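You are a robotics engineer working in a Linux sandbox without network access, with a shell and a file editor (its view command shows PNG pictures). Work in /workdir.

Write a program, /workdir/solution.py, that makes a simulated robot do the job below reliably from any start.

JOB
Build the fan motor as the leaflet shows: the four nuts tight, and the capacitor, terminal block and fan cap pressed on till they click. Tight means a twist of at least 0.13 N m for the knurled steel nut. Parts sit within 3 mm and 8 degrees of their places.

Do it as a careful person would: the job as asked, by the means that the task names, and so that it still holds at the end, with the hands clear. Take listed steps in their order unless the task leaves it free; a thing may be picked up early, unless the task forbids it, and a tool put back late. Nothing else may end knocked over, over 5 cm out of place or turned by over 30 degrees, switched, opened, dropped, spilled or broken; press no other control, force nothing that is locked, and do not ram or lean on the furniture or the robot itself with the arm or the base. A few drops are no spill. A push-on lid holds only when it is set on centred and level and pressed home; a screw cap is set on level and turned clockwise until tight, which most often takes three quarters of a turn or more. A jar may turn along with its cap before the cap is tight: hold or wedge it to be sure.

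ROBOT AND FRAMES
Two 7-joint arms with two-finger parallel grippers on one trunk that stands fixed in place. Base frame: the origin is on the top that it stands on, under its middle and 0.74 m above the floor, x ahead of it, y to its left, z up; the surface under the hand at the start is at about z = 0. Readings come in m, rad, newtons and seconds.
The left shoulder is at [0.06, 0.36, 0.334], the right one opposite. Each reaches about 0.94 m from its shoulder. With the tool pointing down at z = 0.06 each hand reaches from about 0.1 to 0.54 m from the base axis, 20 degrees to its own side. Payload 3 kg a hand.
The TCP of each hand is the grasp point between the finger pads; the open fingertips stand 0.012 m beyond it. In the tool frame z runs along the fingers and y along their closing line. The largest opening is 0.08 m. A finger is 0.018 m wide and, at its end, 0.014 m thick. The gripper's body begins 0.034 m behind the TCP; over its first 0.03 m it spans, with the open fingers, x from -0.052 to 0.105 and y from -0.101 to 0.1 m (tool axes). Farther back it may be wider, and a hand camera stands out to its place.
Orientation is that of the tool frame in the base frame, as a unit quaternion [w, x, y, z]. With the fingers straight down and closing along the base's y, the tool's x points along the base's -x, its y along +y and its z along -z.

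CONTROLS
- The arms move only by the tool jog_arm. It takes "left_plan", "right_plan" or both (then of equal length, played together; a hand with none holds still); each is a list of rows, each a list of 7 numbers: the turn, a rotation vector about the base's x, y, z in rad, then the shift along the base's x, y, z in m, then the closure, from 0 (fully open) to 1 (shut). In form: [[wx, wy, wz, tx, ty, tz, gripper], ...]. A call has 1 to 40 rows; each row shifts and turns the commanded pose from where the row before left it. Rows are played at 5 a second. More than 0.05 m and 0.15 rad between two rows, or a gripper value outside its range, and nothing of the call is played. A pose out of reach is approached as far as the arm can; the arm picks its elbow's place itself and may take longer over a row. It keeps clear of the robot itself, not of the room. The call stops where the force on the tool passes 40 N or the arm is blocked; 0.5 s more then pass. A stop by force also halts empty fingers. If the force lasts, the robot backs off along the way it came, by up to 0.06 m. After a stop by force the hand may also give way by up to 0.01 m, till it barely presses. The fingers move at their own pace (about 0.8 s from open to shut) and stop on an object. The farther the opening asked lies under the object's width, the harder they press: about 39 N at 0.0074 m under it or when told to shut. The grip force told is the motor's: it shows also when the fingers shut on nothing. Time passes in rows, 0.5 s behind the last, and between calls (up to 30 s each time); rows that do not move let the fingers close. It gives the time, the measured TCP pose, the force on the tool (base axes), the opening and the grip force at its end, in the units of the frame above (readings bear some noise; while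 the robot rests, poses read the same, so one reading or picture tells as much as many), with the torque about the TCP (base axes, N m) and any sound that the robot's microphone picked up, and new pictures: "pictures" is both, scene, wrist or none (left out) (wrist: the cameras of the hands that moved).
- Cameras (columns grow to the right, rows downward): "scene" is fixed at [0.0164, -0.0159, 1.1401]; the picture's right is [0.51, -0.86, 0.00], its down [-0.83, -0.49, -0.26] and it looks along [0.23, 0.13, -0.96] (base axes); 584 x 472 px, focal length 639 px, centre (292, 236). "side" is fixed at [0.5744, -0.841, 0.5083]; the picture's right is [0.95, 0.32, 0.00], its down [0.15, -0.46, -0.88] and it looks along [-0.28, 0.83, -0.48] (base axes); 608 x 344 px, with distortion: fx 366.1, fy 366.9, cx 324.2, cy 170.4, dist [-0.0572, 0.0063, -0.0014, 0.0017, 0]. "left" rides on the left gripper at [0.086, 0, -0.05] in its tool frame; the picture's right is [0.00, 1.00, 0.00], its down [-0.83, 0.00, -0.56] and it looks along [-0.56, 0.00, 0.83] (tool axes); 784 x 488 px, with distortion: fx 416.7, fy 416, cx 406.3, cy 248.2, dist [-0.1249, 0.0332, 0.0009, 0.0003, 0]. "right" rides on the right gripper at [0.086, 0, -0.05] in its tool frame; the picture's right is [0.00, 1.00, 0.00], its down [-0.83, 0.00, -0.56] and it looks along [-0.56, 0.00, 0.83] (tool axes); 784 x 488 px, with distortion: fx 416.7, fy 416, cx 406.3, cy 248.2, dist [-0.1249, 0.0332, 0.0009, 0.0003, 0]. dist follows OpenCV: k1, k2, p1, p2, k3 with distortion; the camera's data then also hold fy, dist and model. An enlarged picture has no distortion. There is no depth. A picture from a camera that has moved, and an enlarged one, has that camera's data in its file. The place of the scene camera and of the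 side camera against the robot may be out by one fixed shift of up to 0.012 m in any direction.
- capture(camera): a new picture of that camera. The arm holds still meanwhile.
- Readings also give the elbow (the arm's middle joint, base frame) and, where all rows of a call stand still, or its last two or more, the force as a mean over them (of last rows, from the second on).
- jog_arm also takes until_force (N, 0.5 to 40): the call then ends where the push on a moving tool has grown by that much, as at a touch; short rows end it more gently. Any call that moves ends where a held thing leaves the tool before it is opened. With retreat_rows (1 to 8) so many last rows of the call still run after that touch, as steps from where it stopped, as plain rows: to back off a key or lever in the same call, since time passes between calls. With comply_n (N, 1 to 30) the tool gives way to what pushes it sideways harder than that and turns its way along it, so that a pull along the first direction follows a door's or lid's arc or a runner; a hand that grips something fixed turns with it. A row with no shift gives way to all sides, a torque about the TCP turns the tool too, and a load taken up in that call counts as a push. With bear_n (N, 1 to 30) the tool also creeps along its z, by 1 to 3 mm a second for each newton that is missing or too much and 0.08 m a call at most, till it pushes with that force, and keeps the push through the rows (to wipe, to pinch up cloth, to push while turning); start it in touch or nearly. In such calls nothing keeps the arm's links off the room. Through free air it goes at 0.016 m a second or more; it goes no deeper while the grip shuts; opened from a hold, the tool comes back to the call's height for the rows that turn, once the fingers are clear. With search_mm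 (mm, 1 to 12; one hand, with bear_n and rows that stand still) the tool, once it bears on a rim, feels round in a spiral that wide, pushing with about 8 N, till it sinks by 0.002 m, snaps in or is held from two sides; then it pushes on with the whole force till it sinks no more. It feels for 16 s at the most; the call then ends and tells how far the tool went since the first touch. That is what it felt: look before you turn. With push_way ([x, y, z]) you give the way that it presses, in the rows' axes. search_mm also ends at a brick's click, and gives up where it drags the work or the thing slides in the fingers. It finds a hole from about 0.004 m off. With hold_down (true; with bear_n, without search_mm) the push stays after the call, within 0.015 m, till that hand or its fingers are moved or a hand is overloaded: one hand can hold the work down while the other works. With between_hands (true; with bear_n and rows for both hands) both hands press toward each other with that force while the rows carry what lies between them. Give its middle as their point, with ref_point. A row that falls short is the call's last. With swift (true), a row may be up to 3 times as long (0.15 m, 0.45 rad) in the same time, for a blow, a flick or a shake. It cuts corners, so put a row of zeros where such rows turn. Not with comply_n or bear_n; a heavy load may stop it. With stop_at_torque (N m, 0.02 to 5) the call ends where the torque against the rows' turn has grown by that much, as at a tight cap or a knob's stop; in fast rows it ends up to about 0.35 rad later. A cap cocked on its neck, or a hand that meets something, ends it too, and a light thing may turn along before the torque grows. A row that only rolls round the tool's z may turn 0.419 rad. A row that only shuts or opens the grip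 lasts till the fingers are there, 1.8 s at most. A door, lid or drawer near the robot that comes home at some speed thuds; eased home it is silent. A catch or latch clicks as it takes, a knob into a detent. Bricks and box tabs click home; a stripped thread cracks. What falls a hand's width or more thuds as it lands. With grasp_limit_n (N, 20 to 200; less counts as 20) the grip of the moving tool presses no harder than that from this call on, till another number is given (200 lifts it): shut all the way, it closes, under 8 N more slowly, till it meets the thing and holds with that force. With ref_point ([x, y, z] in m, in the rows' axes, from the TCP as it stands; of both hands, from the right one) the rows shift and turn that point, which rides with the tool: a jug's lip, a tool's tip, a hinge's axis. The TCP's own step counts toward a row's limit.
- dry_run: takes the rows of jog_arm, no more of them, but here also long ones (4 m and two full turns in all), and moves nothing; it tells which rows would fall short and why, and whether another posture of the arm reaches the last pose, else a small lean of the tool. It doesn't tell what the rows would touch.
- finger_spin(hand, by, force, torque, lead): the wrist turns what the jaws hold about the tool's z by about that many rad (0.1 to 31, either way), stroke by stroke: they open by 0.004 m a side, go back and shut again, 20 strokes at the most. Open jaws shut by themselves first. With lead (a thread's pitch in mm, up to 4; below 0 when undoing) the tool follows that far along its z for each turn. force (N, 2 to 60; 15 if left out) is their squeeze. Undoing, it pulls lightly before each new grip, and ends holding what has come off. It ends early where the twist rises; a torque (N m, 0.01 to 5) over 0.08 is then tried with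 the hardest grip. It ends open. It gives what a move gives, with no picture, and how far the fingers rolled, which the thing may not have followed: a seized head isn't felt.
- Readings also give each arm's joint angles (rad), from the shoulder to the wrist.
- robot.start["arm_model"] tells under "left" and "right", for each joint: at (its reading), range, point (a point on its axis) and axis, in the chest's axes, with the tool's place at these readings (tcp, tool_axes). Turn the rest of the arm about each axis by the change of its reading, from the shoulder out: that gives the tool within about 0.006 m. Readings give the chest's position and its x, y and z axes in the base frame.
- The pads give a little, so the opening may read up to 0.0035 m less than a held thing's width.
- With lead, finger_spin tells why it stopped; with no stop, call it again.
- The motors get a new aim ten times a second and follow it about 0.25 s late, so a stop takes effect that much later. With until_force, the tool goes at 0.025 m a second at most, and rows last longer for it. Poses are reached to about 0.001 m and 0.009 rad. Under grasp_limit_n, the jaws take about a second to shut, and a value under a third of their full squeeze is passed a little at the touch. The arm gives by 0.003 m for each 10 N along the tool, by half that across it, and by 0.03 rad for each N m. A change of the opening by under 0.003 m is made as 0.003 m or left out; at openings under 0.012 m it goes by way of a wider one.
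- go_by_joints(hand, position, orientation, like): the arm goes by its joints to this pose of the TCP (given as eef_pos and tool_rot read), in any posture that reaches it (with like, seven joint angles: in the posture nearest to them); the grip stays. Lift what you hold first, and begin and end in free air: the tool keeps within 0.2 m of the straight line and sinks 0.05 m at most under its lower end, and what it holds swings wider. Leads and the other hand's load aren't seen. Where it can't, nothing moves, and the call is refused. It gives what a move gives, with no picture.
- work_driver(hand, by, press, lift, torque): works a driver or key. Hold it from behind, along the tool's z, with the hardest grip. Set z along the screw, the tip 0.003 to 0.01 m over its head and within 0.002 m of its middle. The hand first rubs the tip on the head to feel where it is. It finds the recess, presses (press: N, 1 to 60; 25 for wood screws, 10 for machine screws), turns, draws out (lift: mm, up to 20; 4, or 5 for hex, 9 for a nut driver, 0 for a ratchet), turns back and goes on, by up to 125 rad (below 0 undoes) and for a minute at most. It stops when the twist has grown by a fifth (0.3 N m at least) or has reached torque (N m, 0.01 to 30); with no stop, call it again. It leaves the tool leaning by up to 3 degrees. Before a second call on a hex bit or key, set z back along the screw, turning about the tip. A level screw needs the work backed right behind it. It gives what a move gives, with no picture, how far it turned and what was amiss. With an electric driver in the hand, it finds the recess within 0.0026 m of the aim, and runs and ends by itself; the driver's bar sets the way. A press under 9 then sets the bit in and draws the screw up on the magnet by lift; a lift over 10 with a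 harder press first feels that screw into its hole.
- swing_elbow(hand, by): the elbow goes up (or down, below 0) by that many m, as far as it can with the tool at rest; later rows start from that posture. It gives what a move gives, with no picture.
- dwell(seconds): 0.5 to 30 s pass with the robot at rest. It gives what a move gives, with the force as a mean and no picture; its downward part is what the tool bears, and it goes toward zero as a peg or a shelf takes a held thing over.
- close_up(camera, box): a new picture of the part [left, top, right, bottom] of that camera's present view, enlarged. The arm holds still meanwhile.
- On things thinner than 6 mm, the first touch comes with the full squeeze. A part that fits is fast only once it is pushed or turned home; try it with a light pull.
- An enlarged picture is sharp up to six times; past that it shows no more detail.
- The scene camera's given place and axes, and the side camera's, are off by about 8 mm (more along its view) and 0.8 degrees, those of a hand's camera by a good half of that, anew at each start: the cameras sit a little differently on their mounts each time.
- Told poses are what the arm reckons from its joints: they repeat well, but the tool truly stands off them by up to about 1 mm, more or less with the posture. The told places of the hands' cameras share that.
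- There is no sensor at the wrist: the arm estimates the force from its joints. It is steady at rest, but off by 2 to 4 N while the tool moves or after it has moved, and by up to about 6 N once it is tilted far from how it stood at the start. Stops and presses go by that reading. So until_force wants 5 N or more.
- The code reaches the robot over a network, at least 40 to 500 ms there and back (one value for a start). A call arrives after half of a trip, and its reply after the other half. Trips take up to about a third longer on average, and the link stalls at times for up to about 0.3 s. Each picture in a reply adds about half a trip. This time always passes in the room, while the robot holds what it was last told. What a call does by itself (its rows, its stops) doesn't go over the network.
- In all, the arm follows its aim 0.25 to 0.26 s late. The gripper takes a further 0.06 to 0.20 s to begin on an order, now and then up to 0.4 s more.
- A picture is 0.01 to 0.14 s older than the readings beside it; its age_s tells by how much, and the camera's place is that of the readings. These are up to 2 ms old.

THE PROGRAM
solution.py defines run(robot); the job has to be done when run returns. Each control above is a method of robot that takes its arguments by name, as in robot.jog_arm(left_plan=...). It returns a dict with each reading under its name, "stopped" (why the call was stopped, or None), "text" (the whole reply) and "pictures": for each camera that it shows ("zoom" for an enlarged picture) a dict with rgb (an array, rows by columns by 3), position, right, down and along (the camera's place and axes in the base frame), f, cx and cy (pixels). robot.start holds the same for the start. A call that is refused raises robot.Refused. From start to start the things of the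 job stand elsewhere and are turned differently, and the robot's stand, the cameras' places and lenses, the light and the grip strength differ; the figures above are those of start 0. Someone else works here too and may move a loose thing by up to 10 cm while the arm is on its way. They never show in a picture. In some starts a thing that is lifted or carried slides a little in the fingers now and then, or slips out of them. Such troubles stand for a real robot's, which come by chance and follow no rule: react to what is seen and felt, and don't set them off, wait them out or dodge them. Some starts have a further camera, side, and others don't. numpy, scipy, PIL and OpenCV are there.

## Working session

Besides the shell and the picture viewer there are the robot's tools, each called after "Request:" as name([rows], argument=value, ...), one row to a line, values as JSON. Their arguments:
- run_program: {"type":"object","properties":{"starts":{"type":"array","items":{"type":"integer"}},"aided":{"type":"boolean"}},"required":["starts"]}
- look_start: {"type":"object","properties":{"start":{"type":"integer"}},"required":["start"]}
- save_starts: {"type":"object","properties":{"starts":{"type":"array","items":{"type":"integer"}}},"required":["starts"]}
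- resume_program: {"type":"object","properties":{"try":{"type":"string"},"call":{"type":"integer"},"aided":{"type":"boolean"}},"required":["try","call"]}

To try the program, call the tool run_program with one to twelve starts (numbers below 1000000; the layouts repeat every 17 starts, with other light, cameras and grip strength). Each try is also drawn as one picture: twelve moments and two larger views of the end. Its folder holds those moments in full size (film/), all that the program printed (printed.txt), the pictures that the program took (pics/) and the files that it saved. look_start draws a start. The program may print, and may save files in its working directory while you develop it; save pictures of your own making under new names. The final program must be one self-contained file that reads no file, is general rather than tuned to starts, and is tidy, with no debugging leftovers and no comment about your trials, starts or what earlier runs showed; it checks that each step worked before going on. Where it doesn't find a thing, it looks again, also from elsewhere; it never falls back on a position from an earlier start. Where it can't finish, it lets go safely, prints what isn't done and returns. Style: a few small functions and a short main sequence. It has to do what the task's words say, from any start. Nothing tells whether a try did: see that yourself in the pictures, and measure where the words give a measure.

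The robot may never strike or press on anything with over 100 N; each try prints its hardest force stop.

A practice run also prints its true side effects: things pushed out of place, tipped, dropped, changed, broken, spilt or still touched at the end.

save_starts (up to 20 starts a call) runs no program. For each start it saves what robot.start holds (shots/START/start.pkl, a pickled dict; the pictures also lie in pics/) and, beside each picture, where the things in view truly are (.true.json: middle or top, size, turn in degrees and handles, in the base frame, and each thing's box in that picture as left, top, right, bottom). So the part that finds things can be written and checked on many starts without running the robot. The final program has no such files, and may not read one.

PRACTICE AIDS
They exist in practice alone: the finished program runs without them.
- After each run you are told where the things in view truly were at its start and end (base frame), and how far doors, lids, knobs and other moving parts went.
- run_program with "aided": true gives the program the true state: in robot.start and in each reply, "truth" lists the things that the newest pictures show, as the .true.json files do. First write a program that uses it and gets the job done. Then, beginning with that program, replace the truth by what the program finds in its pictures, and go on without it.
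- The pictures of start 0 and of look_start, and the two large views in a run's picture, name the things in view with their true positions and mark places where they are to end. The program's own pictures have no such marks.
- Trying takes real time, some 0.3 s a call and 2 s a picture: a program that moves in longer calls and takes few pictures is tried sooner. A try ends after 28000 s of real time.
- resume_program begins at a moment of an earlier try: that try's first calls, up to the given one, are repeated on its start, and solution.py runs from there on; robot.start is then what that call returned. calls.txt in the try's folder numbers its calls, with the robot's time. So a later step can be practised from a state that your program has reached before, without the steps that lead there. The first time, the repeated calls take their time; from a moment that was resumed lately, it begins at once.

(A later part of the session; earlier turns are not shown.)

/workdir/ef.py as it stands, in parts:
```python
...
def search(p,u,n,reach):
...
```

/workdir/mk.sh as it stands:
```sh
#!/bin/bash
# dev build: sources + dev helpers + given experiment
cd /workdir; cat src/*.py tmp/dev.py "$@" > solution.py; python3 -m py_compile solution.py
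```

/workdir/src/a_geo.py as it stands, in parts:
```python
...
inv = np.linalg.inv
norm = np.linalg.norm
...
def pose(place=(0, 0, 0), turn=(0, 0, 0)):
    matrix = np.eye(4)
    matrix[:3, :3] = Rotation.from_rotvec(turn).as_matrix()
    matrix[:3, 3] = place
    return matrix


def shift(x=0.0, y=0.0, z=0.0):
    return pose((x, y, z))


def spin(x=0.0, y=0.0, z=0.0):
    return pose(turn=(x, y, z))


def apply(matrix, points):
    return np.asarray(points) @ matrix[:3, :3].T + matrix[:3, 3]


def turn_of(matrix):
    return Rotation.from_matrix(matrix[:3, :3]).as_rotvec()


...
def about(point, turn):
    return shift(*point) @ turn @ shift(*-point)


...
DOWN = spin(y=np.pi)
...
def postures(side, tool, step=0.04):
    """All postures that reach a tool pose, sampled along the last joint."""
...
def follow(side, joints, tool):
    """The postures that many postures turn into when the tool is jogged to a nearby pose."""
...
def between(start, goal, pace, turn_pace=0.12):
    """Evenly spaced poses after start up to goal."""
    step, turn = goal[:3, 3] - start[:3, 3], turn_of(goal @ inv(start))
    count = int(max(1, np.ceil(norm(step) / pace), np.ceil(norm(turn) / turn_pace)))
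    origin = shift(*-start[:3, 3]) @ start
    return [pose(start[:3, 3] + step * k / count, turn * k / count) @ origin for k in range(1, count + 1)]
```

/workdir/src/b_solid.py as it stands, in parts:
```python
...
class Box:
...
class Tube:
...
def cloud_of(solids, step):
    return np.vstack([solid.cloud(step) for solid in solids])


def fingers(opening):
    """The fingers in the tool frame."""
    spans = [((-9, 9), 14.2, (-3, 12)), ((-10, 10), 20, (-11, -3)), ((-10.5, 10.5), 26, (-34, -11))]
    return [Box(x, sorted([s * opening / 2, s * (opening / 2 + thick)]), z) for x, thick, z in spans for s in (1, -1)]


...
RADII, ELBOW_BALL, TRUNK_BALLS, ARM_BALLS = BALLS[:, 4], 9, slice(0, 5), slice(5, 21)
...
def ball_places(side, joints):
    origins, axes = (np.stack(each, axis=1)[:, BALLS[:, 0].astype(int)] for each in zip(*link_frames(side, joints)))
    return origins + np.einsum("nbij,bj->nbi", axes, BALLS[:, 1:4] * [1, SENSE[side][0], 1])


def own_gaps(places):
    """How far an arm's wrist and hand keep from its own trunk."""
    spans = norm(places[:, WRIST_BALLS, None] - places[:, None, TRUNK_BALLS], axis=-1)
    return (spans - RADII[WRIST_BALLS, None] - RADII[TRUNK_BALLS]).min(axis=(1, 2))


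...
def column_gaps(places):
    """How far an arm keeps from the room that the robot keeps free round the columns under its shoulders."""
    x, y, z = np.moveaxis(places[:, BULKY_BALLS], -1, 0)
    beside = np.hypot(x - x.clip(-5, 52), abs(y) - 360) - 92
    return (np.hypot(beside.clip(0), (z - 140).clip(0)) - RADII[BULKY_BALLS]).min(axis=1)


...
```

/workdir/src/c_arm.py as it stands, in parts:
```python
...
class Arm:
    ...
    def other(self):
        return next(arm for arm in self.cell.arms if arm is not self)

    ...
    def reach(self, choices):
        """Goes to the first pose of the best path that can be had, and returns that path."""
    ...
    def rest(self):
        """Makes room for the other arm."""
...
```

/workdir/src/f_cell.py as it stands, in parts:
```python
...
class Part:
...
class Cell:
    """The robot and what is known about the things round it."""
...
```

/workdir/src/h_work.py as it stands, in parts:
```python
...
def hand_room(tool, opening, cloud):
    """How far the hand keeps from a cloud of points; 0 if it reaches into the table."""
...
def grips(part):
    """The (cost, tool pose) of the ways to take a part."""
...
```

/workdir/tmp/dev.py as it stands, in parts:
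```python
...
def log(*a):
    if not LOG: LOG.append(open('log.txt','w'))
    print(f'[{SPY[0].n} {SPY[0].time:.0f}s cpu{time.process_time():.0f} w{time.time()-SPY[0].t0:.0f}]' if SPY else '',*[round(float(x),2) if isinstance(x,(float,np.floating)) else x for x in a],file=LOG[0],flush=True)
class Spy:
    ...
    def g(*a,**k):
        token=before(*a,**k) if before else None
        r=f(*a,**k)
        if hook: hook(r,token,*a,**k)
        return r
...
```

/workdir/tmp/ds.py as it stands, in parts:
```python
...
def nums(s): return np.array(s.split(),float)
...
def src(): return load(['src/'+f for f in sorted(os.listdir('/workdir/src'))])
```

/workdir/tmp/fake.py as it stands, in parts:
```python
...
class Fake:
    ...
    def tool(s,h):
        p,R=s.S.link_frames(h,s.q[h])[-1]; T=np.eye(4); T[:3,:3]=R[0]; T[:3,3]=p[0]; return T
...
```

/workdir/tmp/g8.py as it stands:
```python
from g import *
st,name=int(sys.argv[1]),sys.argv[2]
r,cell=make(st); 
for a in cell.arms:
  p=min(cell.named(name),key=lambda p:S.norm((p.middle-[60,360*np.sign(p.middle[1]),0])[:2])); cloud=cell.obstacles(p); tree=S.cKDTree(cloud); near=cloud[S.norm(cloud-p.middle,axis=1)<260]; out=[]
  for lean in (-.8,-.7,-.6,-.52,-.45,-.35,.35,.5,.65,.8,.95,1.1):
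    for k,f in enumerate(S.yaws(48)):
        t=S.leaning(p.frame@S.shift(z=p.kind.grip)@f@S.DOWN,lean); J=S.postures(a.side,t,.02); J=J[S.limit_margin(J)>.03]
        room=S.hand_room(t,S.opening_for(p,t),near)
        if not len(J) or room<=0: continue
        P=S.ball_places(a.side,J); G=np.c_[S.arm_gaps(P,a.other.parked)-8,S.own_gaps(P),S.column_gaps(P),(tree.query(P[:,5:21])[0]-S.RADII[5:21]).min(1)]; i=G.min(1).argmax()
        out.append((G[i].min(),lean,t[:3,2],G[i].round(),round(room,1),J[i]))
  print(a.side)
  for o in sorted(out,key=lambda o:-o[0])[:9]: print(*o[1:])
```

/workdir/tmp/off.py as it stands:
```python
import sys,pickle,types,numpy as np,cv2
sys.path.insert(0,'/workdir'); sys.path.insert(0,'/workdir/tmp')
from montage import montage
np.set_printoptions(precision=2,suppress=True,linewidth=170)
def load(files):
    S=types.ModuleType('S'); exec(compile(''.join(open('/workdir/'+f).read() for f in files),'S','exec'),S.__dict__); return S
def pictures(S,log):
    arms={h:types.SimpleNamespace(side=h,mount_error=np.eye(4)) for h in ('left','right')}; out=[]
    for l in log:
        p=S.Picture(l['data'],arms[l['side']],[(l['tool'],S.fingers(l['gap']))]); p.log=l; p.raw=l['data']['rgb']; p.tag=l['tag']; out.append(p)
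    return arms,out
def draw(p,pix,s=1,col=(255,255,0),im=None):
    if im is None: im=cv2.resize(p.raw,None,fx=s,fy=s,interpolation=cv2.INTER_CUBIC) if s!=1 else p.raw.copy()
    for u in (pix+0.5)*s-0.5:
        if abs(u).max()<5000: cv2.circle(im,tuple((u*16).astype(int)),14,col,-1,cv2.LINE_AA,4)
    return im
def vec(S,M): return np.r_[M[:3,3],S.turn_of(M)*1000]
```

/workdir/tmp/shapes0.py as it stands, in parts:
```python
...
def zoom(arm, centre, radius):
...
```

```bash
cd /workdir; f=runs/029_start38/log.txt; awk -F'[][ ]' '$2>=575 && $2<=600' $f | grep -v " see " | cut -c1-250 | head -14; echo ...;  awk -F'[][ ]' '$2>=646 && $2<=720' $f | grep -v -E " see |fell short|     at" | cut -c1-250 | head -30; grep -E "TROUBLE|MEND|proud" $f | awk -F'[][ ]' '$2<590' | cut -c1-160 | grep -B1 -A2 TROUBLE
```

```text
[580 1440s cpu259 w3676] PICK right block [117.69 122.61   8.03] top [ 81.84 143.07 140.  ] tool [ 111.7   126.03   17.67  679.43 2560.41 -174.94] slant [0. 0. 0.] [-0.26 -0.99  1.84  2.15  0.6   1.07  1.73]
[586 1448s cpu260 w3690]   gripped block 26.0 want 26.4 N 37.3 [ 0.8 -0.8 -0.7]
[588 1451s cpu260 w3699] SET right
[588 1451s cpu270 w3709] TROUBLE out of the right arm's reach in build advance set_down reach
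[589 1463s cpu270 w3726] SET right
[589 1463s cpu282 w3740] TROUBLE out of the right arm's reach in build advance set_down reach
[590 1475s cpu282 w3760] SET right
[594 1490s cpu291 w3798]    > REFUSED go_by_joints it found no way there; nothing moved
[596 1492s cpu291 w3803]    > REFUSED go_by_joints it found no way there; nothing moved
[597 1492s cpu291 w3804]    > REFUSED go_by_joints it found no way there; nothing moved
[598 1492s cpu291 w3805]    > REFUSED go_by_joints it found no way there; nothing moved
[599 1494s cpu291 w3807]    > jog_arm  right hand out of reach, approached as far as the arm can: row 1 (row 1: the arm would meet the robot's body; short by 0.008 m and 0.0 rad)
[600 1495s cpu291 w3809]    > jog_arm  right hand out of reach, approached as far as the arm can: row 1 (row 1: the arm would meet the robot's body; short by 0.025 m and 0.017 rad)
[600 1495s cpu291 w3809] TROUBLE the right hand fell short in travel travel travel travel move
...
[646 1544s cpu311 w3926] SET right
[647 1544s cpu313 w3934]    > REFUSED go_by_joints it found no way there; nothing moved
[648 1544s cpu313 w3935]    > REFUSED go_by_joints it found no way there; nothing moved
[649 1544s cpu313 w3935]    > REFUSED go_by_joints it found no way there; nothing moved
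[650 1549s cpu313 w3937]    > jog_arm  right hand out of reach, approached as far as the arm can: row 1 (row 1: the arm would meet the robot's body; short by 0.028 m and 0.07 rad)
[651 1550s cpu313 w3940]    > jog_arm  right hand out of reach, approached as far as the arm can: row 1 (row 1: the arm would meet the robot's body; short by 0.028 m and 0.07 rad)
[652 1551s cpu313 w3941] SET right
[653 1551s cpu316 w3950]    > REFUSED go_by_joints it found no way there; nothing moved
[654 1551s cpu316 w3950]    > REFUSED go_by_joints it found no way there; nothing moved
[655 1551s cpu316 w3951]    > REFUSED go_by_joints it found no way there; nothing moved
[656 1556s cpu316 w3953]    > jog_arm  right hand out of reach, approached as far as the arm can: row 1 (row 1: the arm would meet the robot's body; short by 0.024 m and 0.035 rad)
[657 1557s cpu316 w3954]    > jog_arm  right hand out of reach, approached as far as the arm can: row 1 (row 1: the arm would meet the robot's body; short by 0.024 m and 0.035 rad)
[658 1558s cpu316 w3956] SET right
[659 1558s cpu319 w3964]    > REFUSED go_by_joints it found no way there; nothing moved
[660 1558s cpu319 w3964]    > REFUSED go_by_joints it found no way there; nothing moved
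[661 1562s cpu319 w3967]    > jog_arm  right hand out of reach, approached as far as the arm can: row 1 (row 1: the arm would meet the robot's body; short by 0.03 m and 0.035 rad)
[662 1563s cpu319 w3968]    > jog_arm  right hand out of reach, approached as far as the arm can: row 1 (row 1: the arm would meet the robot's body; short by 0.024 m and 0.035 rad)
[663 1564s cpu319 w3970] SET right
[665 1569s cpu321 w3982]    > go_by_joints  stopped (right hand): the arm was blocked (arm near the robot's body); the commanded pose is now the measured one
[665 1569s cpu321 w3982] TROUBLE stopped (right hand): the arm was blocked (arm near the robot's body); the commanded pose is now the measured one in advance set_down reach travel
[666 1570s cpu321 w3984] SET right
[674 1586s cpu324 w4019]   held block gap 25.9 [    9.66    -0.     -17.96   815.21  -815.21 -1412.57] change [  1.31   0.18   2.32 -13.21  -9.86 -17.97]
[676 1591s cpu324 w4026]    > jog_arm {'until_force': 6} stopped in row 10 (right hand): 
[679 1596s cpu324 w4033]   set down [ 395.3  -156.27   17.01] [-0.  0.  1.]
[683 1604s cpu325 w4045] PICK right block [ 395.3  -156.27   17.01] top [ 405.   -187.08  210.  ] tool [  396.23  -154.67    31.95 -1332.27  2312.57   354.41] slant [0. 0. 0.] [ 0.44 -0.36  0.08  2.9   1.12  0.32 -1.55]
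[684 1604s cpu326 w4046] TROUBLE the block is gone from its place in build advance take_part pick
[687 1608s cpu326 w4050] FIND block [ 395.3  -156.27   17.01]
[692 1614s cpu326 w4059]   cand block
[692 1614s cpu327 w4060]   cand block 0.62@[ 393. -155.   13.]
[696 1623s cpu328 w4069] PICK right block [ 392.71 -154.79   13.28] top [ 397.67 -184.7   210.  ] tool [  393.51  -153.08    28.21 -2469.73 -1377.25  -666.01] slant [0. 0. 0.] [ 0.47 -0.38  0.1   2.92  1.15  0.26  1.62]
[148 297s cpu90 w935]   proud rotor -0.52 fit 0.89 like 0.6 clear 0.74 [ 0.1  -0.13 -0.53  0.46  0.33  0.  ] ERR[-0.9  0.9 -1.4]t0
[151 307s cpu93 w953] TROUBLE out of the right arm's reach in build advance take_part reach
[171 371s cpu125 w1154]   proud sleeve 0.37 fit 0.86 like 0.66 clear 0.87 [-0.36  0.05  0.3   4.42  1.72  0.  ] ERR[-0.3 -0.4 -0.7]t0
[192 425s cpu144 w1294]   proud sleeve 1.83 fit 0.75 like 0.43 clear 0.82 [  1.15  -1.16   1.02 -39.26 -36.92   0.01] ERR[-1.2  0.5 -0.5]t0
--
[265 562s cpu165 w1626]   proud shield -0.53 fit 0.86 like 0.56 clear 0.89 [-0.23 -0.34 -0.56 -0.67 -1.44 13.05] ERR[ 0.1  0.3 -0.9]t0
[312 648s cpu175 w1791] TROUBLE a part slipped out of the fingers in install reach travel _cmd command
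[355 726s cpu184 w1957]   proud bearing 5.84 fit 0.78 like 0.83 clear 0.81 [  0.22  -0.06   4.63  46.5  -66.44  -0.05] ERR[ 0.6  0.  -5. ]t6
[355 726s cpu184 w1957] TROUBLE the bearing stands proud in run build advance inspect
[359 733s cpu184 w1964] MEND bearing
[366 744s cpu186 w1990]   proud bearing -0.22 fit 0.94 like 0.85 clear 0.59 [-0.16  0.39 -0.3  -5.15 -0.5   0.  ] ERR[ 0.6 -0.3 -1. ]t0
--
[429 981s cpu200 w2629]   proud nut -0.14 fit 0.83 like 0.76 clear 0.96 [-0.25 -0.04 -0.24  1.76 -6.37 -0.  ] ERR[ 0.1  0.5 -0.3]t0
[458 1051s cpu220 w2748] TROUBLE a part slipped out of the fingers in move slide jog _cmd command
[507 1220s cpu228 w3228]   proud nut -0.0 fit 0.28 like 0.61 clear 0.87 [-0.06  0.08 -1.29  7.23  9.08 -0.03] ERR[ 0.4 -2.6 -0.7]t0
[510 1233s cpu238 w3255] TROUBLE the nut needs another approach in advance take_part pick aim
[565 1406s cpu256 w3633]   proud nut 0.02 fit 0.89 like 0.72 clear 1.0 [-0.28 -0.05 -0.05 -4.34 -0.13 -0.  ] ERR[-0.2 -0.1 -1.2]t0
[588 1451s cpu270 w3709] TROUBLE out of the right arm's reach in build advance set_down reach
[589 1463s cpu282 w3740] TROUBLE out of the right arm's reach in build advance set_down reach
```

```bash
cd /workdir; cat > tmp/g9.py <<'E'
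from ds import *
S=src(); np.set_printoptions(precision=2,suppress=True,linewidth=200)
stand=[S.Tube((0, 60), 58), S.Box((-82, 85), (-32, 32), (88, 117))]+[S.Tube((z, z + 100), 28, at=(-0.16 * (z - 60), 0)) for z in range(60, 800, 100)]
T=S.cKDTree(S.cloud_of(stand,4))
def rep(side,j):
    P=S.ball_places(side,j); g=T.query(P[0])[0]-S.RADII; return 'stand %.0f ball %d at %s | col %.0f'%(g.min(),g.argmin(),P[0,g.argmin()].round(),S.column_gaps(P)[0])
for run in sys.argv[1:]:
  L=open(f'runs/{run}/log.txt').read().split('\n')
  for i,l in enumerate(L):
    m=re.search(r'PICK (\w+) (\w+) \[[^]]*\] top \[([^]]*)\] tool \[([^]]*)\] slant \[([^]]*)\] \[([^]]*)\]',l)
    if not m: continue
    side=m[1]; top=nums(m[3]); v=nums(m[4]); j=nums(m[6])[None]; tool=S.pose(v[:3],v[3:]/1000); t=tool.copy(); t[:3,3]=top
    bad='would meet' in ' '.join(L[i:i+4]); above=S.shift(*nums(m[5]))@S.shift(z=60 if not nums(m[5]).any() else 8)@tool; out=[rep(side,j)]
    for x in S.between(t,above,20): j,_=S.follow(side,j,x)
    out.append(rep(side,j))
    for x in S.between(above,tool,20): j,_=S.follow(side,j,x)
    out.append(rep(side,j))
    gs=[int(o.split()[1]) for o in out]; cs=[int(o.split()[-1]) for o in out]
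    if bad or min(gs)<30 or min(cs)<20: print(run[-7:],l[:5],side,m[2],'BAD' if bad else 'ok',*out[1:],sep='  ')
E
OMP_NUM_THREADS=1 PYTHONPATH=tmp python3 tmp/g9.py $(cd runs; ls -d 029* 027* 026*) | cut -c1-170 | head -40
```

```text
Traceback (most recent call last):
  File "/workdir/tmp/g9.py", line 1, in <module>
    from ds import *
  File "/workdir/tmp/ds.py", line 3, in <module>
    from off import *
  File "/workdir/tmp/off.py", line 1, in <module>
    import sys,pickle,types,numpy as np,cv2
ModuleNotFoundError: No module named 'cv2'
```

```bash
cd /workdir; echo $PYTHONPATH; OMP_NUM_THREADS=1 python3 tmp/g9.py $(cd runs; ls -d 029* 027* 026*) | cut -c1-170 | head -40
```

```text
start34  [61 1  left  bearing  ok  stand 39 ball 10 at [ 35.  78. 507.] | col 83  stand 71 ball 10 at [ 91.  67. 486.] | col 82
start35  [343   left  nut  ok  stand 31 ball 16 at [ 87.  29. 285.] | col 160  stand 29 ball 16 at [ 89.  31. 225.] | col 160
start35  [425   left  nut  ok  stand 12 ball 16 at [ 66. -42. 242.] | col 25  stand 11 ball 16 at [ 80. -41. 180.] | col 25
start37  [55 1  left  bearing  ok  stand 21 ball 10 at [ -6.  90. 516.] | col 108  stand 35 ball 10 at [ 44.  69. 492.] | col 108
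start37  [423   left  nut  ok  stand 8 ball 16 at [ 34. -69. 280.] | col 53  stand 4 ball 16 at [ 36. -66. 219.] | col 53
start37  [458   right  block  ok  stand 24 ball 16 at [ 83. -13. 283.] | col 160  stand 22 ball 16 at [ 85. -16. 223.] | col 160
start37  [538   right  capacitor  ok  stand 46 ball 29 at [149. -54. 113.] | col 163  stand 27 ball 25 at [132. -79. 111.] | col 159
start38  [80 1  left  bearing  ok  stand -40 ball 13 at [-24.  -6. 438.] | col 88  stand -44 ball 12 at [ -9.  15. 423.] | col 88
start38  [368   right  nut  ok  stand 16 ball 16 at [ 74.   8. 287.] | col 131  stand 13 ball 16 at [ 76.   4. 227.] | col 131
start38  [451   left  nut  ok  stand 13 ball 26 at [126. -25. 135.] | col 123  stand 11 ball 26 at [126. -25.  75.] | col 123
start38  [472   left  nut  ok  stand 25 ball 16 at [ 85.   8. 283.] | col 86  stand 39 ball 16 at [102.  12. 223.] | col 86
start38  [580   right  block  ok  stand 11 ball 21 at [ 48.  79. 135.] | col 38  stand -2 ball 21 at [48. 79. 75.] | col 38
start38  [762   left  capacitor  ok  stand 27 ball 16 at [ 75.   3. 313.] | col 126  stand 8 ball 26 at [125. -25. 102.] | col 123
start38  [823   right  cap  ok  stand 12 ball 16 at [ 60. -44. 283.] | col 143  stand 18 ball 16 at [ 67. -52. 223.] | col 143
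start41  [82 1  right  stator  ok  stand 32 ball 25 at [127. -68. 163.] | col 171  stand 15 ball 25 at [127. -68. 103.] | col 164
start41  [104   right  rotor  ok  stand 27 ball 16 at [ 71. -28. 341.] | col 111  stand 15 ball 25 at [135.   0. 140.] | col 99
start41  [403   left  nut  ok  stand 25 ball 14 at [ 42. -43. 367.] | col 30  stand 23 ball 15 at [ 33. -71. 260.] | col 30
start41  [453   left  block  ok  stand 12 ball 16 at [ 61. -40. 285.] | col 25  stand 16 ball 16 at [ 72. -37. 225.] | col 25
start41  [477   right  block  ok  stand 13 ball 21 at [134. -37. 134.] | col 201  stand 11 ball 21 at [134. -37.  74.] | col 201
start41  [631   left  cap  BAD  stand 212 ball 4 at [ 22. 295. 334.] | col 11  stand 197 ball 14 at [ 230. -136.  263.] | col 11
start41  [638   left  cap  BAD  stand 212 ball 4 at [ 22. 295. 334.] | col 11  stand 195 ball 14 at [ 229. -136.  261.] | col 11
start41  [645   left  cap  BAD  stand 212 ball 4 at [ 23. 295. 334.] | col 11  stand 193 ball 14 at [ 229. -134.  259.] | col 11
start41  [652   left  cap  BAD  stand 212 ball 4 at [ 23. 295. 334.] | col 11  stand 194 ball 14 at [ 229. -135.  261.] | col 11
start41  [659   left  cap  BAD  stand 212 ball 4 at [ 23. 295. 334.] | col 11  stand 193 ball 14 at [ 229. -135.  260.] | col 11
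start41  [666   left  cap  BAD  stand 212 ball 4 at [ 22. 295. 334.] | col 12  stand 195 ball 14 at [ 228. -136.  262.] | col 12
start41  [673   left  cap  BAD  stand 212 ball 4 at [ 23. 295. 334.] | col 11  stand 193 ball 14 at [ 229. -134.  259.] | col 11
start41  [680   left  cap  BAD  stand 212 ball 4 at [ 22. 295. 334.] | col 11  stand 195 ball 14 at [ 229. -136.  262.] | col 11
start41  [687   left  cap  BAD  stand 212 ball 4 at [ 22. 295. 334.] | col 11  stand 194 ball 14 at [ 229. -135.  261.] | col 11
start41  [721   left  cap  BAD  stand 212 ball 2 at [ 22. 295. 334.] | col 11  stand 197 ball 14 at [ 228. -138.  265.] | col 11
start41  [748   left  cap  BAD  stand 212 ball 4 at [ 23. 295. 334.] | col 11  stand 193 ball 14 at [ 230. -134.  259.] | col 11
start41  [755   left  cap  BAD  stand 212 ball 4 at [ 22. 295. 334.] | col 11  stand 196 ball 14 at [ 229. -136.  263.] | col 11
start41  [762   left  cap  BAD  stand 213 ball 4 at [ 21. 296. 334.] | col 12  stand 199 ball 14 at [ 226. -140.  268.] | col 12
start41  [769   left  cap  BAD  stand 213 ball 4 at [ 21. 296. 334.] | col 11  stand 201 ball 14 at [ 225. -142.  270.] | col 11
start41  [776   left  cap  BAD  stand 212 ball 4 at [ 23. 295. 334.] | col 11  stand 193 ball 14 at [ 229. -134.  259.] | col 11
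start41  [783   left  cap  BAD  stand 212 ball 4 at [ 22. 295. 334.] | col 11  stand 196 ball 14 at [ 228. -137.  264.] | col 11
start43  [82 2  right  stator  ok  stand 11 ball 16 at [ 74.  10. 262.] | col 37  stand 22 ball 16 at [ 89.  13. 199.] | col 34
start43  [385   left  nut  ok  stand 11 ball 16 at [ 51.  55. 283.] | col 155  stand 13 ball 16 at [ 55.  60. 223.] | col 155
start43  [443   left  block  ok  stand 50 ball 18 at [ 67. -86. 299.] | col 35  stand 42 ball 18 at [ 67. -86. 239.] | col 34
start43  [467   right  block  ok  stand 16 ball 25 at [132.   1. 147.] | col 98  stand 7 ball 25 at [132.   1.  87.] | col 98
start43  [476   right  block  ok  stand 14 ball 25 at [129.   3. 147.] | col 95  stand 4 ball 25 at [129.   3.  87.] | col 95
```

```bash
cd /workdir; grep -l dry_run tmp/*.py runs/*/solution.py 2>/dev/null | head; grep -h -i -m3 -B1 -A3 "another posture" runs/*/printed.txt runs/*/log.txt | cut -c1-400 | head -20; ls tmp | tr '\n' ' '
```

```text
tmp/probe.py
runs/027_start17/solution.py
runs/027_start19/solution.py
runs/027_start22/solution.py
runs/027_start23/solution.py
runs/027_start24/solution.py
runs/027_start25/solution.py
runs/027_start27/solution.py
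runs/027_start28/solution.py
[20 32s cpu2 w58] other 120 4 None
[27 42s cpu2 w81]    > dry_run  left hand would fall short: row 40 (row 40: joint 1, 7 at its end (1 is at the shoulder); short by 0.004 m and 0.0 rad; another posture of the arm reaches the last pose)
[29 47s cpu2 w87]    > jog_arm {'until_force': 12} left hand out of reach, approached as far as the arm can: row 11 (row 11: joint 1, 7 at its end (1 is at the shoulder); short by 0.004 m and 0.0 rad)
[29 47s cpu2 w87] pole 120 1 None
[40 63s cpu2 w120]    > dry_run  every row is in reach
FR.pkl FR2.pkl M.pkl M2.pkl a.png a.txt b.png b.txt c.png dev.py ds.py ed.py f.py fake.py found0.pkl found1.pkl found10.pkl found11.pkl found12.pkl found13.pkl found15.pkl found2.pkl found3.pkl found4.pkl found5.pkl found6.pkl found7.pkl found8.pkl found9.pkl g.py g2.py g3.py g4.py g5.py g6.py g7.py g8.py g9.py h0.png h1.png h2.png h3.png h4.png h5.png h6.png h7.png h8.png lay.py log.pkl m.png m1.py m2.py m3.py m4.py m5.py m6.py mount9.pkl mounts10.pkl off.py pa.py pb.py pc.py pd.py pe.py pf.py pg.py probe.py s1.py s10.py s11.py s2.py s3.py s4.py s5.py s6.py s7.py s8.py s9.py selfgap.py shapes0.py spins.py src_026 src_old st.py t.py v.jpg v.png vb.py vr.py x1.py x10.py x2.py x3.py x4.py x5.py x6.py x7.py x8.py x9.py 
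```

```bash
cd /workdir; cat > tmp/x11.py <<'E'
def run(robot):
    cell=Cell(Spy(robot)); cell.unseen=np.zeros((0,3)); out=[]
    L,R=cell.arms
    def rows(a,*goals):
        r=[]; prev=a.tool
        for g in goals: r.append([*map(float,turn_of(g@inv(prev))),*map(float,(g-prev)[:3,3]/1000),0.6]); prev=g
        return r
    def ask(a,tag,*goals):
        t0=time.time()
        try: t=robot.dry_run(**{a.side+'_plan':rows(a,*goals)})['text']
        except robot.Refused as e: t='REF '+str(e)
        t=[l for l in t.split('\n') if 'reach' in l or 'short' in l or 'REF' in l]
        out.append((tag,a.side,a.joints.copy(),a.other.joints.copy(),a.tool.copy(),goals,t)); return t
    R.rest(); cell.at_work=L
    t0=time.time()
    for yaw in (0,np.pi,np.pi/2,-np.pi/2):
        L.reach([(0,[shift(330,-200,230)@spin(z=yaw)@DOWN])])
        for dy in (-0.5,0,0.5):
          for lean in (-0.52,0,0.35,0.65,0.8):
            for z in (20,80,140):
                o=spin(z=yaw+dy)@DOWN@spin(y=lean)
                ask(L,('col',yaw+dy,lean,z),shift(300,-320,z)@o,shift(90,-355,z)@o)
        print('col',yaw,time.time()-t0)
    L.rest(); cell.at_work=R
    for yaw in (0,np.pi,np.pi/2,-np.pi/2):
        R.reach([(0,[shift(330,-100,230)@spin(z=yaw)@DOWN])])
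        for b in (0,-0.8,0.8):
            for z in (20,80,140,230,330):
                o=spin(z=yaw)@DOWN
                ask(R,('mid',yaw,b,z),shift(260*np.cos(b),260*np.sin(b),z)@o,shift(20*np.cos(b),20*np.sin(b),z)@o)
    print('mid',time.time()-t0)
    p=Part('cap',shift(175,-376,0))
    for k,(c,tool) in enumerate(grips(p)):
        if len(postures('right',tool,0.03)) and hand_room(tool,32,np.zeros((1,3)))>0 and time.time()-t0<900: ask(R,('cap',k),tool)
    print('cap',time.time()-t0,len(out)); pickle.dump(out,open('dry.pkl','wb'))
E
./mk.sh tmp/x11.py
```

```text
(no output)
```

Request:
run_program(starts=[41], aided=true)

```text
start 41: the program ran to its end; ended at 88 s after 513 calls; force stops 0; side effects: none; picture: runs/030_start41/film.png
truly, at the start (base frame, m): motor base middle [0.366, -0.097, 0.041], turned -96.0 degrees; ball bearing middle [0.35, 0.185, 0.017], turned -90.0 degrees; ball bearing middle [0.35, 0.105, 0.017], turned -90.0 degrees; small wound stator middle [0.156, -0.002, 0.023], turned -155.0 degrees; rotor middle [0.135, 0.072, 0.052], turned -10.0 degrees; distance sleeve middle [0.27, 0.235, 0.034], turned -90.0 degrees; distance sleeve middle [0.27, 0.175, 0.034], turned -90.0 degrees; distance sleeve middle [0.27, 0.115, 0.034], turned -90.0 degrees; distance sleeve middle [0.27, 0.055, 0.034], turned -90.0 degrees; end shield middle [0.441, -0.473, 0.015], turned -3.0 degrees; white fan middle [0.232, -0.576, 0.008], turned -2.0 degrees; knurled steel nut middle [0.246, -0.13, 0.007], turned -18.0 degrees; knurled steel nut middle [0.275, -0.368, 0.013], turned -170.0 degrees; knurled steel nut middle [0.117, -0.226, 0.007], turned -75.0 degrees; knurled steel nut middle [0.271, -0.454, 0.013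], turned -90.0 degrees; capacitor middle [0.127, -0.496, 0.013], turned 165.0 degrees
truly, at the end (base frame, m): motor base middle [0.366, -0.097, 0.041], turned -96.0 degrees; ball bearing middle [0.35, 0.185, 0.017], turned -90.0 degrees; ball bearing middle [0.35, 0.105, 0.017], turned -90.0 degrees; small wound stator middle [0.156, -0.002, 0.023], turned -155.0 degrees; rotor middle [0.135, 0.072, 0.052], turned -10.0 degrees; distance sleeve middle [0.27, 0.235, 0.034], turned -90.0 degrees; distance sleeve middle [0.27, 0.175, 0.034], turned -90.0 degrees; distance sleeve middle [0.27, 0.115, 0.034], turned -90.0 degrees; distance sleeve middle [0.27, 0.055, 0.034], turned -90.0 degrees; end shield middle [0.441, -0.473, 0.015], turned -3.0 degrees; white fan middle [0.232, -0.576, 0.008], turned -2.0 degrees; knurled steel nut middle [0.246, -0.13, 0.007], turned -18.0 degrees; knurled steel nut middle [0.275, -0.368, 0.013], turned -170.0 degrees; knurled steel nut middle [0.117, -0.226, 0.007], turned -75.0 degrees; knurled steel nut middle [0.271, -0.454, 0.013], turned -90.0 degrees; capacitor middle [0.127, -0.496, 0.013], turned 165.0 degrees
col 0 44.76302671432495
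col 3.141592653589793 83.20975804328918
col 1.5707963267948966 122.39733505249023
col -1.5707963267948966 156.96702599525452
mid 232.89467692375183
cap 380.60305428504944 497
```

```bash
cd /workdir; cat > tmp/g10.py <<'E'
from ds import *
S=src(); np.set_printoptions(precision=2,suppress=True,linewidth=200)
D=pickle.load(open('runs/030_start41/dry.pkl','rb'))
for k in ('col','mid','cap'):
    for d in [d for d in D if d[0][0]==k][3:40:15]: print(d[0],d[-1])
from collections import Counter
print(Counter(re.sub(r'[\d.]+','#',d[-1][0]) for d in D if d[0][0]=='cap').most_common(8))
E
python3 tmp/g10.py | cut -c1-900
```

```text
('col', -0.5, 0, 20) ["left hand would fall short: row 2 (row 2: the arm would meet the robot's body; short by 0.153 m and 0.0 rad; no clear posture reaches the last pose from here)"]
('col', 0, 0, 20) ["left hand would fall short: row 2 (row 2: the arm would meet the robot's body; short by 0.182 m and 0.0 rad; no clear posture reaches the last pose from here)"]
('col', 0.5, 0, 20) ['left hand would fall short: row 2 (row 2: the arm would meet the other arm; short by 0.18 m and 0.0 rad; no clear posture reaches the last pose from here)']
('mid', 0, 0, 230) ["right hand would fall short: row 2 (row 2: the arm would meet the robot's body; short by 0.063 m and 0.0 rad; no clear posture reaches the last pose from here; it does with the tool turned by [0.524, 0.0, 0.0] rad about the base axes)"]
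('mid', 3.141592653589793, 0, 230) ["right hand would fall short: row 2 (row 2: the arm would meet the robot's body; short by 0.012 m and 0.0 rad; no clear posture reaches the last pose from here; it does with the tool turned by [-0.192, 0.192, 0.0] rad about the base axes)"]
('mid', 1.5707963267948966, 0, 230) ["right hand would fall short: row 2 (row 2: the arm would meet the robot's body; short by 0.062 m and 0.0 rad; no clear posture reaches the last pose from here)"]
('cap', 3) ['right hand would fall short: row 1 (row 1: joint 2, 4 at its end (1 is at the shoulder); short by 0.229 m and 1.292 rad; no clear posture reaches the last pose from here)']
('cap', 18) ['right hand would fall short: row 1 (row 1: joint 4 at its end (1 is at the shoulder); short by 0.233 m and 0.733 rad; no clear posture reaches the last pose from here)']
('cap', 34) ['right hand would fall short: row 1 (row 1: joint 4 at its end (1 is at the shoulder); short by 0.205 m and 0.873 rad; no clear posture reaches the last pose from here)']
[('right hand would fall short: row # (row #: joint # at its end (# is at the shoulder); short by # m and # rad; no clear posture reaches the last pose from here)', 101), ('right hand would fall short: row # (row #: joint #, # at its end (# is at the shoulder); short by # m and # rad; no clear posture reaches the last pose from here)', 89), ("right hand would fall short: row # (row #: the arm would meet the robot's body; short by # m and # rad; no clear posture reaches the last pose from here)", 28), ("right hand would fall short: row # (row #: the arm would meet the robot's body; short by # m and # rad; no clear posture reaches the last pose from here; it does with the tool turned by [-#, #, #] rad about the base axes)", 19), ('right hand would fall short: row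 # (row #: joint #, #, # at its end (# is at the shoulder); short by # m and # rad; no clear posture reaches the last pose from h
```

```bash
cd /workdir; cat > tmp/g10.py <<'E'
from ds import *
S=src(); np.set_printoptions(precision=2,suppress=True,linewidth=200)
D=pickle.load(open('runs/030_start41/dry.pkl','rb'))
from collections import Counter
print(Counter(re.sub(r'[\d.-]+','#',d[-1][0].split('rad')[1] if 'rad' in d[-1][0] else d[-1][0])[:70] for d in D if d[0][0]=='cap').most_common(8))
for d in D:
    if d[0][0]=='cap' and 'no clear' not in d[-1][0]: print('OK',d[5][0][:3,2],d[5][0][:3,0],d[-1][0][-90:])
T={}
for d in D:
    if d[0][0]=='col':
        m=re.search(r'row 2: ([^;]*); short by ([\d.]+) m and ([\d.]+)',d[-1][0]); r1='row 1' in d[-1][0]
        T.setdefault((round(d[0][1],2),),[]).append('%s%3.0f'%({'y':'b','m':'o'}.get(m[1][-1],'j'),30+float(m[2])*1000)+('*' if r1 else ' ') if m else '  - ')
print('yaw   lean -.52 (z20 80 140) | 0 | .35 | .65 | .8')
for k,v in T.items(): print('%5.2f'%k,' | '.join(''.join(v[i:i+3]) for i in range(0,15,3)))
T={}
for d in D:
    if d[0][0]=='mid':
        m=re.search(r'row 2: ([^;]*); short by ([\d.]+) m and ([\d.]+)',d[-1][0]); r1='row 1' in d[-1][0]
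        T.setdefault(round(d[0][1],2),[]).append('%s%3.0f'%({'y':'b','m':'o'}.get(m[1][-1],'j'),20+float(m[2])*1000)+('*' if r1 else ' ') if m else '  -  ')
for k,v in T.items(): print('%5.2f'%k,' | '.join(''.join(v[i:i+5]) for i in range(0,15,5)))
E
python3 tmp/g10.py | cut -c1-900
```

```text
[('; no clear posture reaches the last pose from here)', 224), ('; no clear posture reaches the last pose from here; it does with the t', 33)]
yaw   lean -.52 (z20 80 140) | 0 | .35 | .65 | .8
-0.50 b202 o242   -  | b183 b190 o200  | o168 o147 o158  |   -   -   -  |   -   -   - 
 0.00 b228   -   -  | b212 b222 o200  | b182 o158 o136  | b150 o122 o124  | b135 b114 b114 
 0.50   -   -   -  | o210 o211 o232  | b179 o147 o156  | b150 o126 b126  | b136 b126 o126 
 2.64   - b147 o155  | o179 o179 o200  | b208 o224 o228  | b235   -   -  |   -   -   - 
 3.14 o128 b136 b115  | b158 o178 o200  | b207 o232   -  |   -   -   -  |   -   -   - 
 3.64 o135 b136 b126  | b158 o179 o200  | b200   -   -  |   -   -   -  |   -   -   - 
 1.07   -   -   -  | b186 b184 o200  | b164 b164 b152  | b151 b154 b154  |   - b154 b154 
 1.57   -   -   -  | b204 o211 o200  | b202 b202 o164  | b196 b196 o160  | b192 b192 o160 
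 2.07   -   -   -  | b200 b200 o200  | b210 b210 o187  | b214 b214 o183  | b215 b218 b178 
-2.07 b155 b156 b152  | b182 b190 o200  | b211   -   -  |   -   -   -  |   -   -   - 
-1.57 b198 b198 o167  | b204 b211 o200  | b211 o232 o243  |   -   -   -  |   -   -   - 
-1.07 b218 b215 o190  | o208 b199 o200  | b188 o190 o200  |   -   -   -  |   -   -   - 
 0.00 b142 b116 b102 b 83 b 61  | b170   -    -    -  b 45  | b 91 b 59 b103 b 46 b 46 
 3.14 b 85 b 65 b 51 b 32   -   | b164   -    -    -    -   | b 91 b 59 b104 b 40   -  
 1.57 b136 b114 b101 b 82 b 59  | b170   -    -    -  b 53  | b 91 b 59 b 58 b 55 b 53 
-1.57 b161 b164 b171 b170 b157  | b171   -    -    -  b104  |   -    -    -    -    -  
```

```bash
cd /workdir; cat > tmp/g10.py <<'E'
from ds import *
S=src(); np.set_printoptions(precision=2,suppress=True,linewidth=200)
D=pickle.load(open('runs/030_start41/dry.pkl','rb'))
for d in D:
    m=re.search(r'turned by \[([^]]*)\]',d[-1][0])
    if d[0][0]=='cap' and m:
        t=d[5][0]; t2=S.about(t[:3,3],S.pose(turn=eval(m[1])))@t; J=S.postures('right',t2,.02); P=S.ball_places('right',J) if len(J) else None
        low=min(S.apply(t2,b.corners)[:,2].min() for b in S.fingers(32)+S.HAND)
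        g=np.minimum(S.own_gaps(P),S.column_gaps(P)) if len(J) else [0]; i=np.argmax(g)
        print(t2[:3,3],'z',t2[:3,2],'x',t2[:3,0],'low %.0f'%low,'gap %.0f'%g[i],J[i] if len(J) else '')
E
python3 tmp/g10.py | sort -k1,1 | awk 'NR%2==0'| cut -c1-200; python3 tmp/g8.py 7 cap | cut -c1-200
```

```text
[ 170.74 -375.15   20.36] z [-0.69 -0.22 -0.69] x [ 0.72 -0.21 -0.66] low -17 gap 32 [ 0.43  0.27 -0.3   3.01 -0.1   0.67 -2.8 ]
[ 171.39 -373.59   20.36] z [-0.64  0.43 -0.64] x [ 0.53 -0.35 -0.77] low -27 gap 26 [ 2.32 -0.33 -2.77  2.96  0.03  0.74 -3.  ]
[ 172.9  -375.58   20.85] z [-0.83  0.17 -0.53] x [-0.52  0.1   0.85] low -0 gap 3 [ 1.05  0.74 -0.85  2.78  0.77  1.21 -0.6 ]
[ 173.02 -375.18   20.85] z [-0.79  0.33 -0.51] x [-0.48  0.19  0.86] low -1 gap 5 [-0.02  0.41 -0.19  2.83  0.26  0.96 -0.12]
[ 173.19 -375.64   20.89] z [-0.66 -0.05 -0.75] x [ 0.75 -0.17 -0.64] low -10 gap 33 [ 1.27  0.49 -0.9   3.    0.77  0.78 -3.52]
[ 173.22 -374.81   20.85] z [-0.71  0.48 -0.52] x [-0.43  0.28  0.86] low -1 gap 4 [-0.79  0.42  0.31  2.86  0.02  0.9   0.14]
[ 173.46 -374.97   20.89] z [-0.63  0.2  -0.75] x [ 0.62 -0.44 -0.65] low -10 gap 26 [-2.56 -0.28  2.56  3.02  0.54  0.68 -3.2 ]
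[ 174.36 -375.87   20.99] z [-0.72 -0.05 -0.7 ] x [ 0.69 -0.16 -0.7 ] low -19 gap 38 [ 0.55  0.3  -0.46  2.99  0.19  0.7  -3.14]
[ 174.4  -375.75   20.99] z [-0.71  0.1  -0.7 ] x [ 0.65 -0.29 -0.7 ] low -19 gap 37 [ 0.64  0.33 -0.58  2.97  0.42  0.75 -3.24]
[ 175.07 -376.07   21.  ] z [-0.65  0.65 -0.39] x [-0.28  0.28  0.92] low -10 gap 17 [ 0.35  0.66 -0.63  2.72  0.73  1.29 -0.4 ]
[ 175.09 -375.96   21.  ] z [-0.85 -0.35 -0.39] x [-0.35 -0.15  0.92] low -10 gap 19 [ 0.88  0.6  -0.51  2.75  0.18  1.06 -0.34]
[ 175.1  -375.98   21.  ] z [-0.9  -0.18 -0.39] x [-0.39 -0.07  0.92] low -10 gap 19 [-2.53 -0.55  2.73  2.74  0.15  1.07 -0.24]
[ 175.1 -376.    21. ] z [-0.8  -0.36 -0.48] x [-0.53  0.07  0.84] low -6 gap 2 [-0.07  0.44  0.17  2.81 -0.39  1.    0.4 ]
[ 176.94 -377.3    20.82] z [-0.79  0.3  -0.54] x [-0.45  0.31  0.84] low -1 gap 9 [-2.35 -0.62  2.38  2.8   0.7   1.13 -0.34]
[ 177.16 -376.89   20.82] z [-0.83  0.14 -0.54] x [-0.5   0.23  0.84] low -1 gap 8 [-0.35  0.39  0.15  2.84 -0.09  0.92  0.22]
[ 177.29 -376.46   20.82] z [-0.84 -0.02 -0.54] x [-0.54  0.12  0.83] low -1 gap 6 [ 0.25  0.4  -0.23  2.84  0.07  0.92  0.02]
left
-0.6 [-0.52 -0.22 -0.83] [ 36. 395.  13.  55.] 6.7 [ 0.59  1.52  1.13  1.29 -0.76  0.88 -1.26]
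-0.52 [-0.46 -0.19 -0.87] [ 36. 385.   7.  45.] 2.7 [ 0.56  1.64  1.3   1.27 -1.07  1.01 -1.12]
-0.6 [-0.49 -0.28 -0.83] [ 35. 391.   3.  51.] 4.9 [-2.52 -1.39 -2.16  1.39 -0.58  0.69 -1.2 ]
0.95 [-0.75 -0.31 -0.58] [ 25. 463.   3.  36.] 5.3 [-2.4  -1.31 -2.39  1.27  0.29  0.84  1.22]
0.95 [-0.7  -0.41 -0.58] [ 25. 398.   3.  41.] 7.6 [ 0.48  1.59  1.13  1.39 -0.4   0.67  1.64]
-0.45 [-0.43  0.   -0.9 ] [  3. 421.  18.  41.] 0.1 [-2.44 -1.66 -1.78  1.03 -1.08  1.3  -1.52]
0.95 [-0.65 -0.5  -0.58] [ 24. 439.   2.  48.] 4.7 [-2.47 -1.26 -2.33  1.5   0.4   0.49  1.26]
0.95 [-0.58 -0.58 -0.58] [ 24. 413.   2.  56.] 2.8 [0.59 1.32 0.91 1.59 0.26 0.3  1.4 ]
-0.52 [-0.43 -0.25 -0.87] [ 16. 403.  -2.  42.] 2.8 [-2.41 -1.26 -2.32  1.39 -0.41  0.66 -1.24]
right
-0.6 [-0.55  0.15 -0.83] [442.  73.  28.  61.] 11.5 [ 0.04  0.68 -0.31  2.6  -2.76 -0.53 -0.4 ]
-0.6 [-0.52  0.22 -0.83] [442.  70.  24.  60.] 10.7 [-0.04  0.67 -0.31  2.61 -2.71 -0.53 -0.4 ]
-0.52 [-0.48  0.13 -0.87] [439.  67.  23.  50.] 5.8 [ 0.31  0.68 -0.63  2.72 -2.38 -0.53 -0.84]
-0.52 [-0.46  0.19 -0.87] [442.  64.  19.  49.] 4.8 [ 0.07  0.63 -0.46  2.7  -2.53 -0.48 -0.62]
-0.45 [-0.43  0.06 -0.9 ] [451.  62.  18.  42.] 0.9 [-0.47  0.58  0.46  2.73  2.6  -0.39  0.66]
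-0.45 [-0.43  0.   -0.9 ] [450.  62.  18.  41.] 0.1 [-0.44  0.59  0.52  2.75  2.48 -0.41  0.74]
-0.45 [-0.42  0.11 -0.9 ] [442.  62.  18.  41.] 0.4 [-0.05  0.55 -0.23  2.7  -2.82 -0.37 -0.34]
-0.6 [-0.52 -0.22 -0.83] [354.  60.  13.  55.] 6.7 [ 0.59  0.71 -0.49  2.62 -2.81 -0.5  -0.62]
-0.52 [-0.46 -0.19 -0.87] [343.  54.   7.  45.] 2.7 [ 0.73  0.7  -0.7   2.71 -2.53 -0.45 -0.98]
```

```bash
cd /workdir; cat > tmp/g10.py <<'E'
from ds import *
S=src(); np.set_printoptions(precision=0,suppress=True,linewidth=200)
D=pickle.load(open('runs/030_start41/dry.pkl','rb'))
H=S.cloud_of(S.HAND+S.fingers(32),6); rows=[]
for d in D:
    if d[0][0]!='col' or 'row 1' in d[-1][0]: continue
    m=re.search(r'row 2: ([^;]*); short by ([\d.]+) m and ([\d.]+)',d[-1][0])
    if not m or m[1][-1] not in 'ym' : continue
    a,b=d[5]; L=S.norm((a-b)[:3,3]); at=b+(a-b)*(float(m[2])*1000)/L
    j=d[2][None]
    for t in S.between(d[4],a,30)+S.between(a,at,30): j,ok=S.follow('left',j,t)
    P=S.ball_places('left',j); O=S.ball_places('right',d[3])[0]
    x,y,z=P[0,S.BULKY_BALLS].T; g=np.hypot((np.hypot(x-x.clip(-5,52),abs(y)-360)-92).clip(0),(z-140).clip(0))-S.RADII[S.BULKY_BALLS]
    sp=S.cdist(P[0],O)-S.RADII[:,None]-S.RADII; i,k=np.unravel_index(sp.argmin(),sp.shape)
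    h=S.apply(at,H); r=np.hypot(h[:,0]-60,h[:,1]+360); q=r.argmin()
    print(m[1][-4:],'%.2f %.2f %3d'%d[0][1:],'R%.0f'%(30+float(m[2])*1000),'col %.0f b%d'%(g.min(),g.argmin()+5),'arm %.0f b%d/%d'%(sp.min(),i,k),'nearest r%.0f z%.0f'%(r[q],h[q,2]),H[q])
E
python3 tmp/g10.py > /tmp/o.txt; grep body /tmp/o.txt | cut -c6- | awk 'NR%2==1' | head -40; echo; grep "^ arm" /tmp/o.txt | awk '{print $10,$11}' | sort -n | awk 'NR%4==0' | tr '\n' ';'
```

```text
-0.50 -0.52  20 R202 col 13 b25 arm 15 b18/4 nearest r72 z114 [  32. -104. -127.]
-0.50 0.00  80 R190 col 20 b26 arm -30 b16/4 nearest r113 z164 [106. -13. -84.]
0.00 0.00  20 R212 col 18 b26 arm 11 b15/4 nearest r106 z104 [106. -13. -84.]
0.00 0.35  20 R182 col 11 b26 arm 12 b15/4 nearest r100 z106 [106. -13. -53.]
0.00 0.80  20 R135 col 4 b26 arm 35 b26/0 nearest r98 z133 [106. -13. -53.]
0.00 0.80 140 R114 col 50 b24 arm 6 b26/1 nearest r77 z253 [106. -13. -53.]
0.50 0.65  20 R150 col 7 b26 arm 36 b15/4 nearest r97 z126 [106.  13. -53.]
0.50 0.80  20 R136 col 6 b26 arm 37 b26/0 nearest r98 z133 [106.  13. -53.]
2.64 -0.52  80 R147 col 25 b21 arm -8 b15/4 nearest r114 z120 [-22.  90. -34.]
2.64 0.65  20 R235 col 32 b19 arm 38 b18/4 nearest r93 z102 [ -32.  104. -127.]
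3.14 -0.52 140 R115 col 46 b22 arm -18 b16/4 nearest r91 z204 [-52.  17. -44.]
3.14 0.35  20 R207 col 18 b16 arm 17 b18/1 nearest r129 z79 [-52.  17. -82.]
3.64 -0.52 140 R126 col 49 b24 arm -27 b16/4 nearest r99 z204 [-52. -17. -44.]
3.64 0.35  20 R200 col 11 b16 arm -14 b16/1 nearest r116 z128 [ -32.  -68. -127.]
1.07 0.00  80 R184 col 11 b21 arm -6 b16/4 nearest r92 z207 [  32.  104. -127.]
1.07 0.35  80 R164 col 11 b21 arm 36 b21/0 nearest r96 z119 [ 22. 102. -34.]
1.07 0.65  20 R151 col 16 b21 arm 50 b26/0 nearest r98 z60 [ 22. 102. -34.]
1.07 0.65 140 R154 col 38 b21 arm 44 b26/1 nearest r100 z180 [ 22. 102. -34.]
1.07 0.80 140 R154 col 40 b21 arm 46 b27/0 nearest r106 z179 [ 22. 102. -34.]
1.57 0.35  20 R202 col 15 b21 arm 60 b21/0 nearest r99 z76 [ 26. 104. -50.]
1.57 0.65  20 R196 col 16 b21 arm 67 b21/0 nearest r98 z60 [ 22. 102. -34.]
1.57 0.80  20 R192 col 17 b21 arm 70 b21/0 nearest r97 z59 [ 22. 102. -34.]
2.07 0.00  20 R200 col 11 b21 arm 34 b16/4 nearest r92 z136 [ -32.  104. -116.]
2.07 0.35  20 R210 col 11 b21 arm 55 b18/4 nearest r95 z118 [ -32.  104. -116.]
2.07 0.65  20 R214 col 10 b21 arm 60 b21/0 nearest r99 z98 [  -9.  104. -105.]
2.07 0.80  20 R215 col 9 b21 arm 64 b21/0 nearest r99 z51 [-26. 104. -72.]
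2.07 0.80 140 R178 col 8 b21 arm -2 b21/0 nearest r65 z160 [-26. 104. -56.]
-2.07 -0.52  80 R156 col 13 b25 arm -6 b16/4 nearest r97 z120 [ -22. -102.  -34.]
-2.07 0.00  20 R182 col 8 b25 arm 7 b15/4 nearest r90 z136 [ -32. -104. -116.]
-2.07 0.35  20 R211 col 19 b25 arm -16 b16/1 nearest r84 z128 [ -32. -104. -127.]
-1.57 -0.52  80 R198 col 15 b25 arm 27 b16/4 nearest r98 z136 [ -26. -104.  -50.]
-1.57 0.00  80 R211 col 17 b25 arm -19 b16/4 nearest r105 z207 [ -32. -104. -127.]
-1.07 -0.52  20 R218 col 16 b25 arm 63 b25/0 nearest r102 z81 [  32. -104.  -88.]
-1.07 0.00  80 R199 col 10 b25 arm -31 b16/4 nearest r91 z207 [  32. -104. -127.]

-43 b16/4;-40 b16/4;-36 b16/4;-28 b15/4;-16 b16/4;-9 b15/4;-6 b16/4;-0 b26/0;3 b15/4;4 b18/4;9 b18/4;14 b21/0;
```

```bash
cd /workdir; python3 -c "
import cv2,numpy as np,glob
a=cv2.imread('runs/029_start41/film/11_'+glob.glob('runs/029_start41/film/11_*')[0].split('11_')[1]); print(a.shape)
p=sorted(glob.glob('runs/029_start41/pics/*zoom.png'),key=lambda f:int(f.split('/')[-1].split('_')[0]))
q=sorted(glob.glob('runs/029_start44/pics/*zoom.png'),key=lambda f:int(f.split('/')[-1].split('_')[0]))
ims=[cv2.resize(cv2.imread(f),(500,310)) for f in [p[2],p[6],'runs/029_start41/o632_cap.jpg',q[2],q[6],glob.glob('runs/029_start44/o*stator.jpg')[0]]]
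cv2.imwrite('tmp/v.jpg',np.vstack([np.hstack(ims[:3]),np.hstack(ims[3:])]))
"; grep "stator fit" runs/029_start44/log.txt | cut -c1-200
```

```text
(400, 640, 3)
[55 106s cpu24 w290]   see recognise stator fit 0 like 0.64 clear 1.0 [218.36 400.44  -2.43  -4.71 -73.98 -98.86] ERR[-1.3  1.6 -6.5]t9 [np.float64(1.31), np.float64(1.27)]
```

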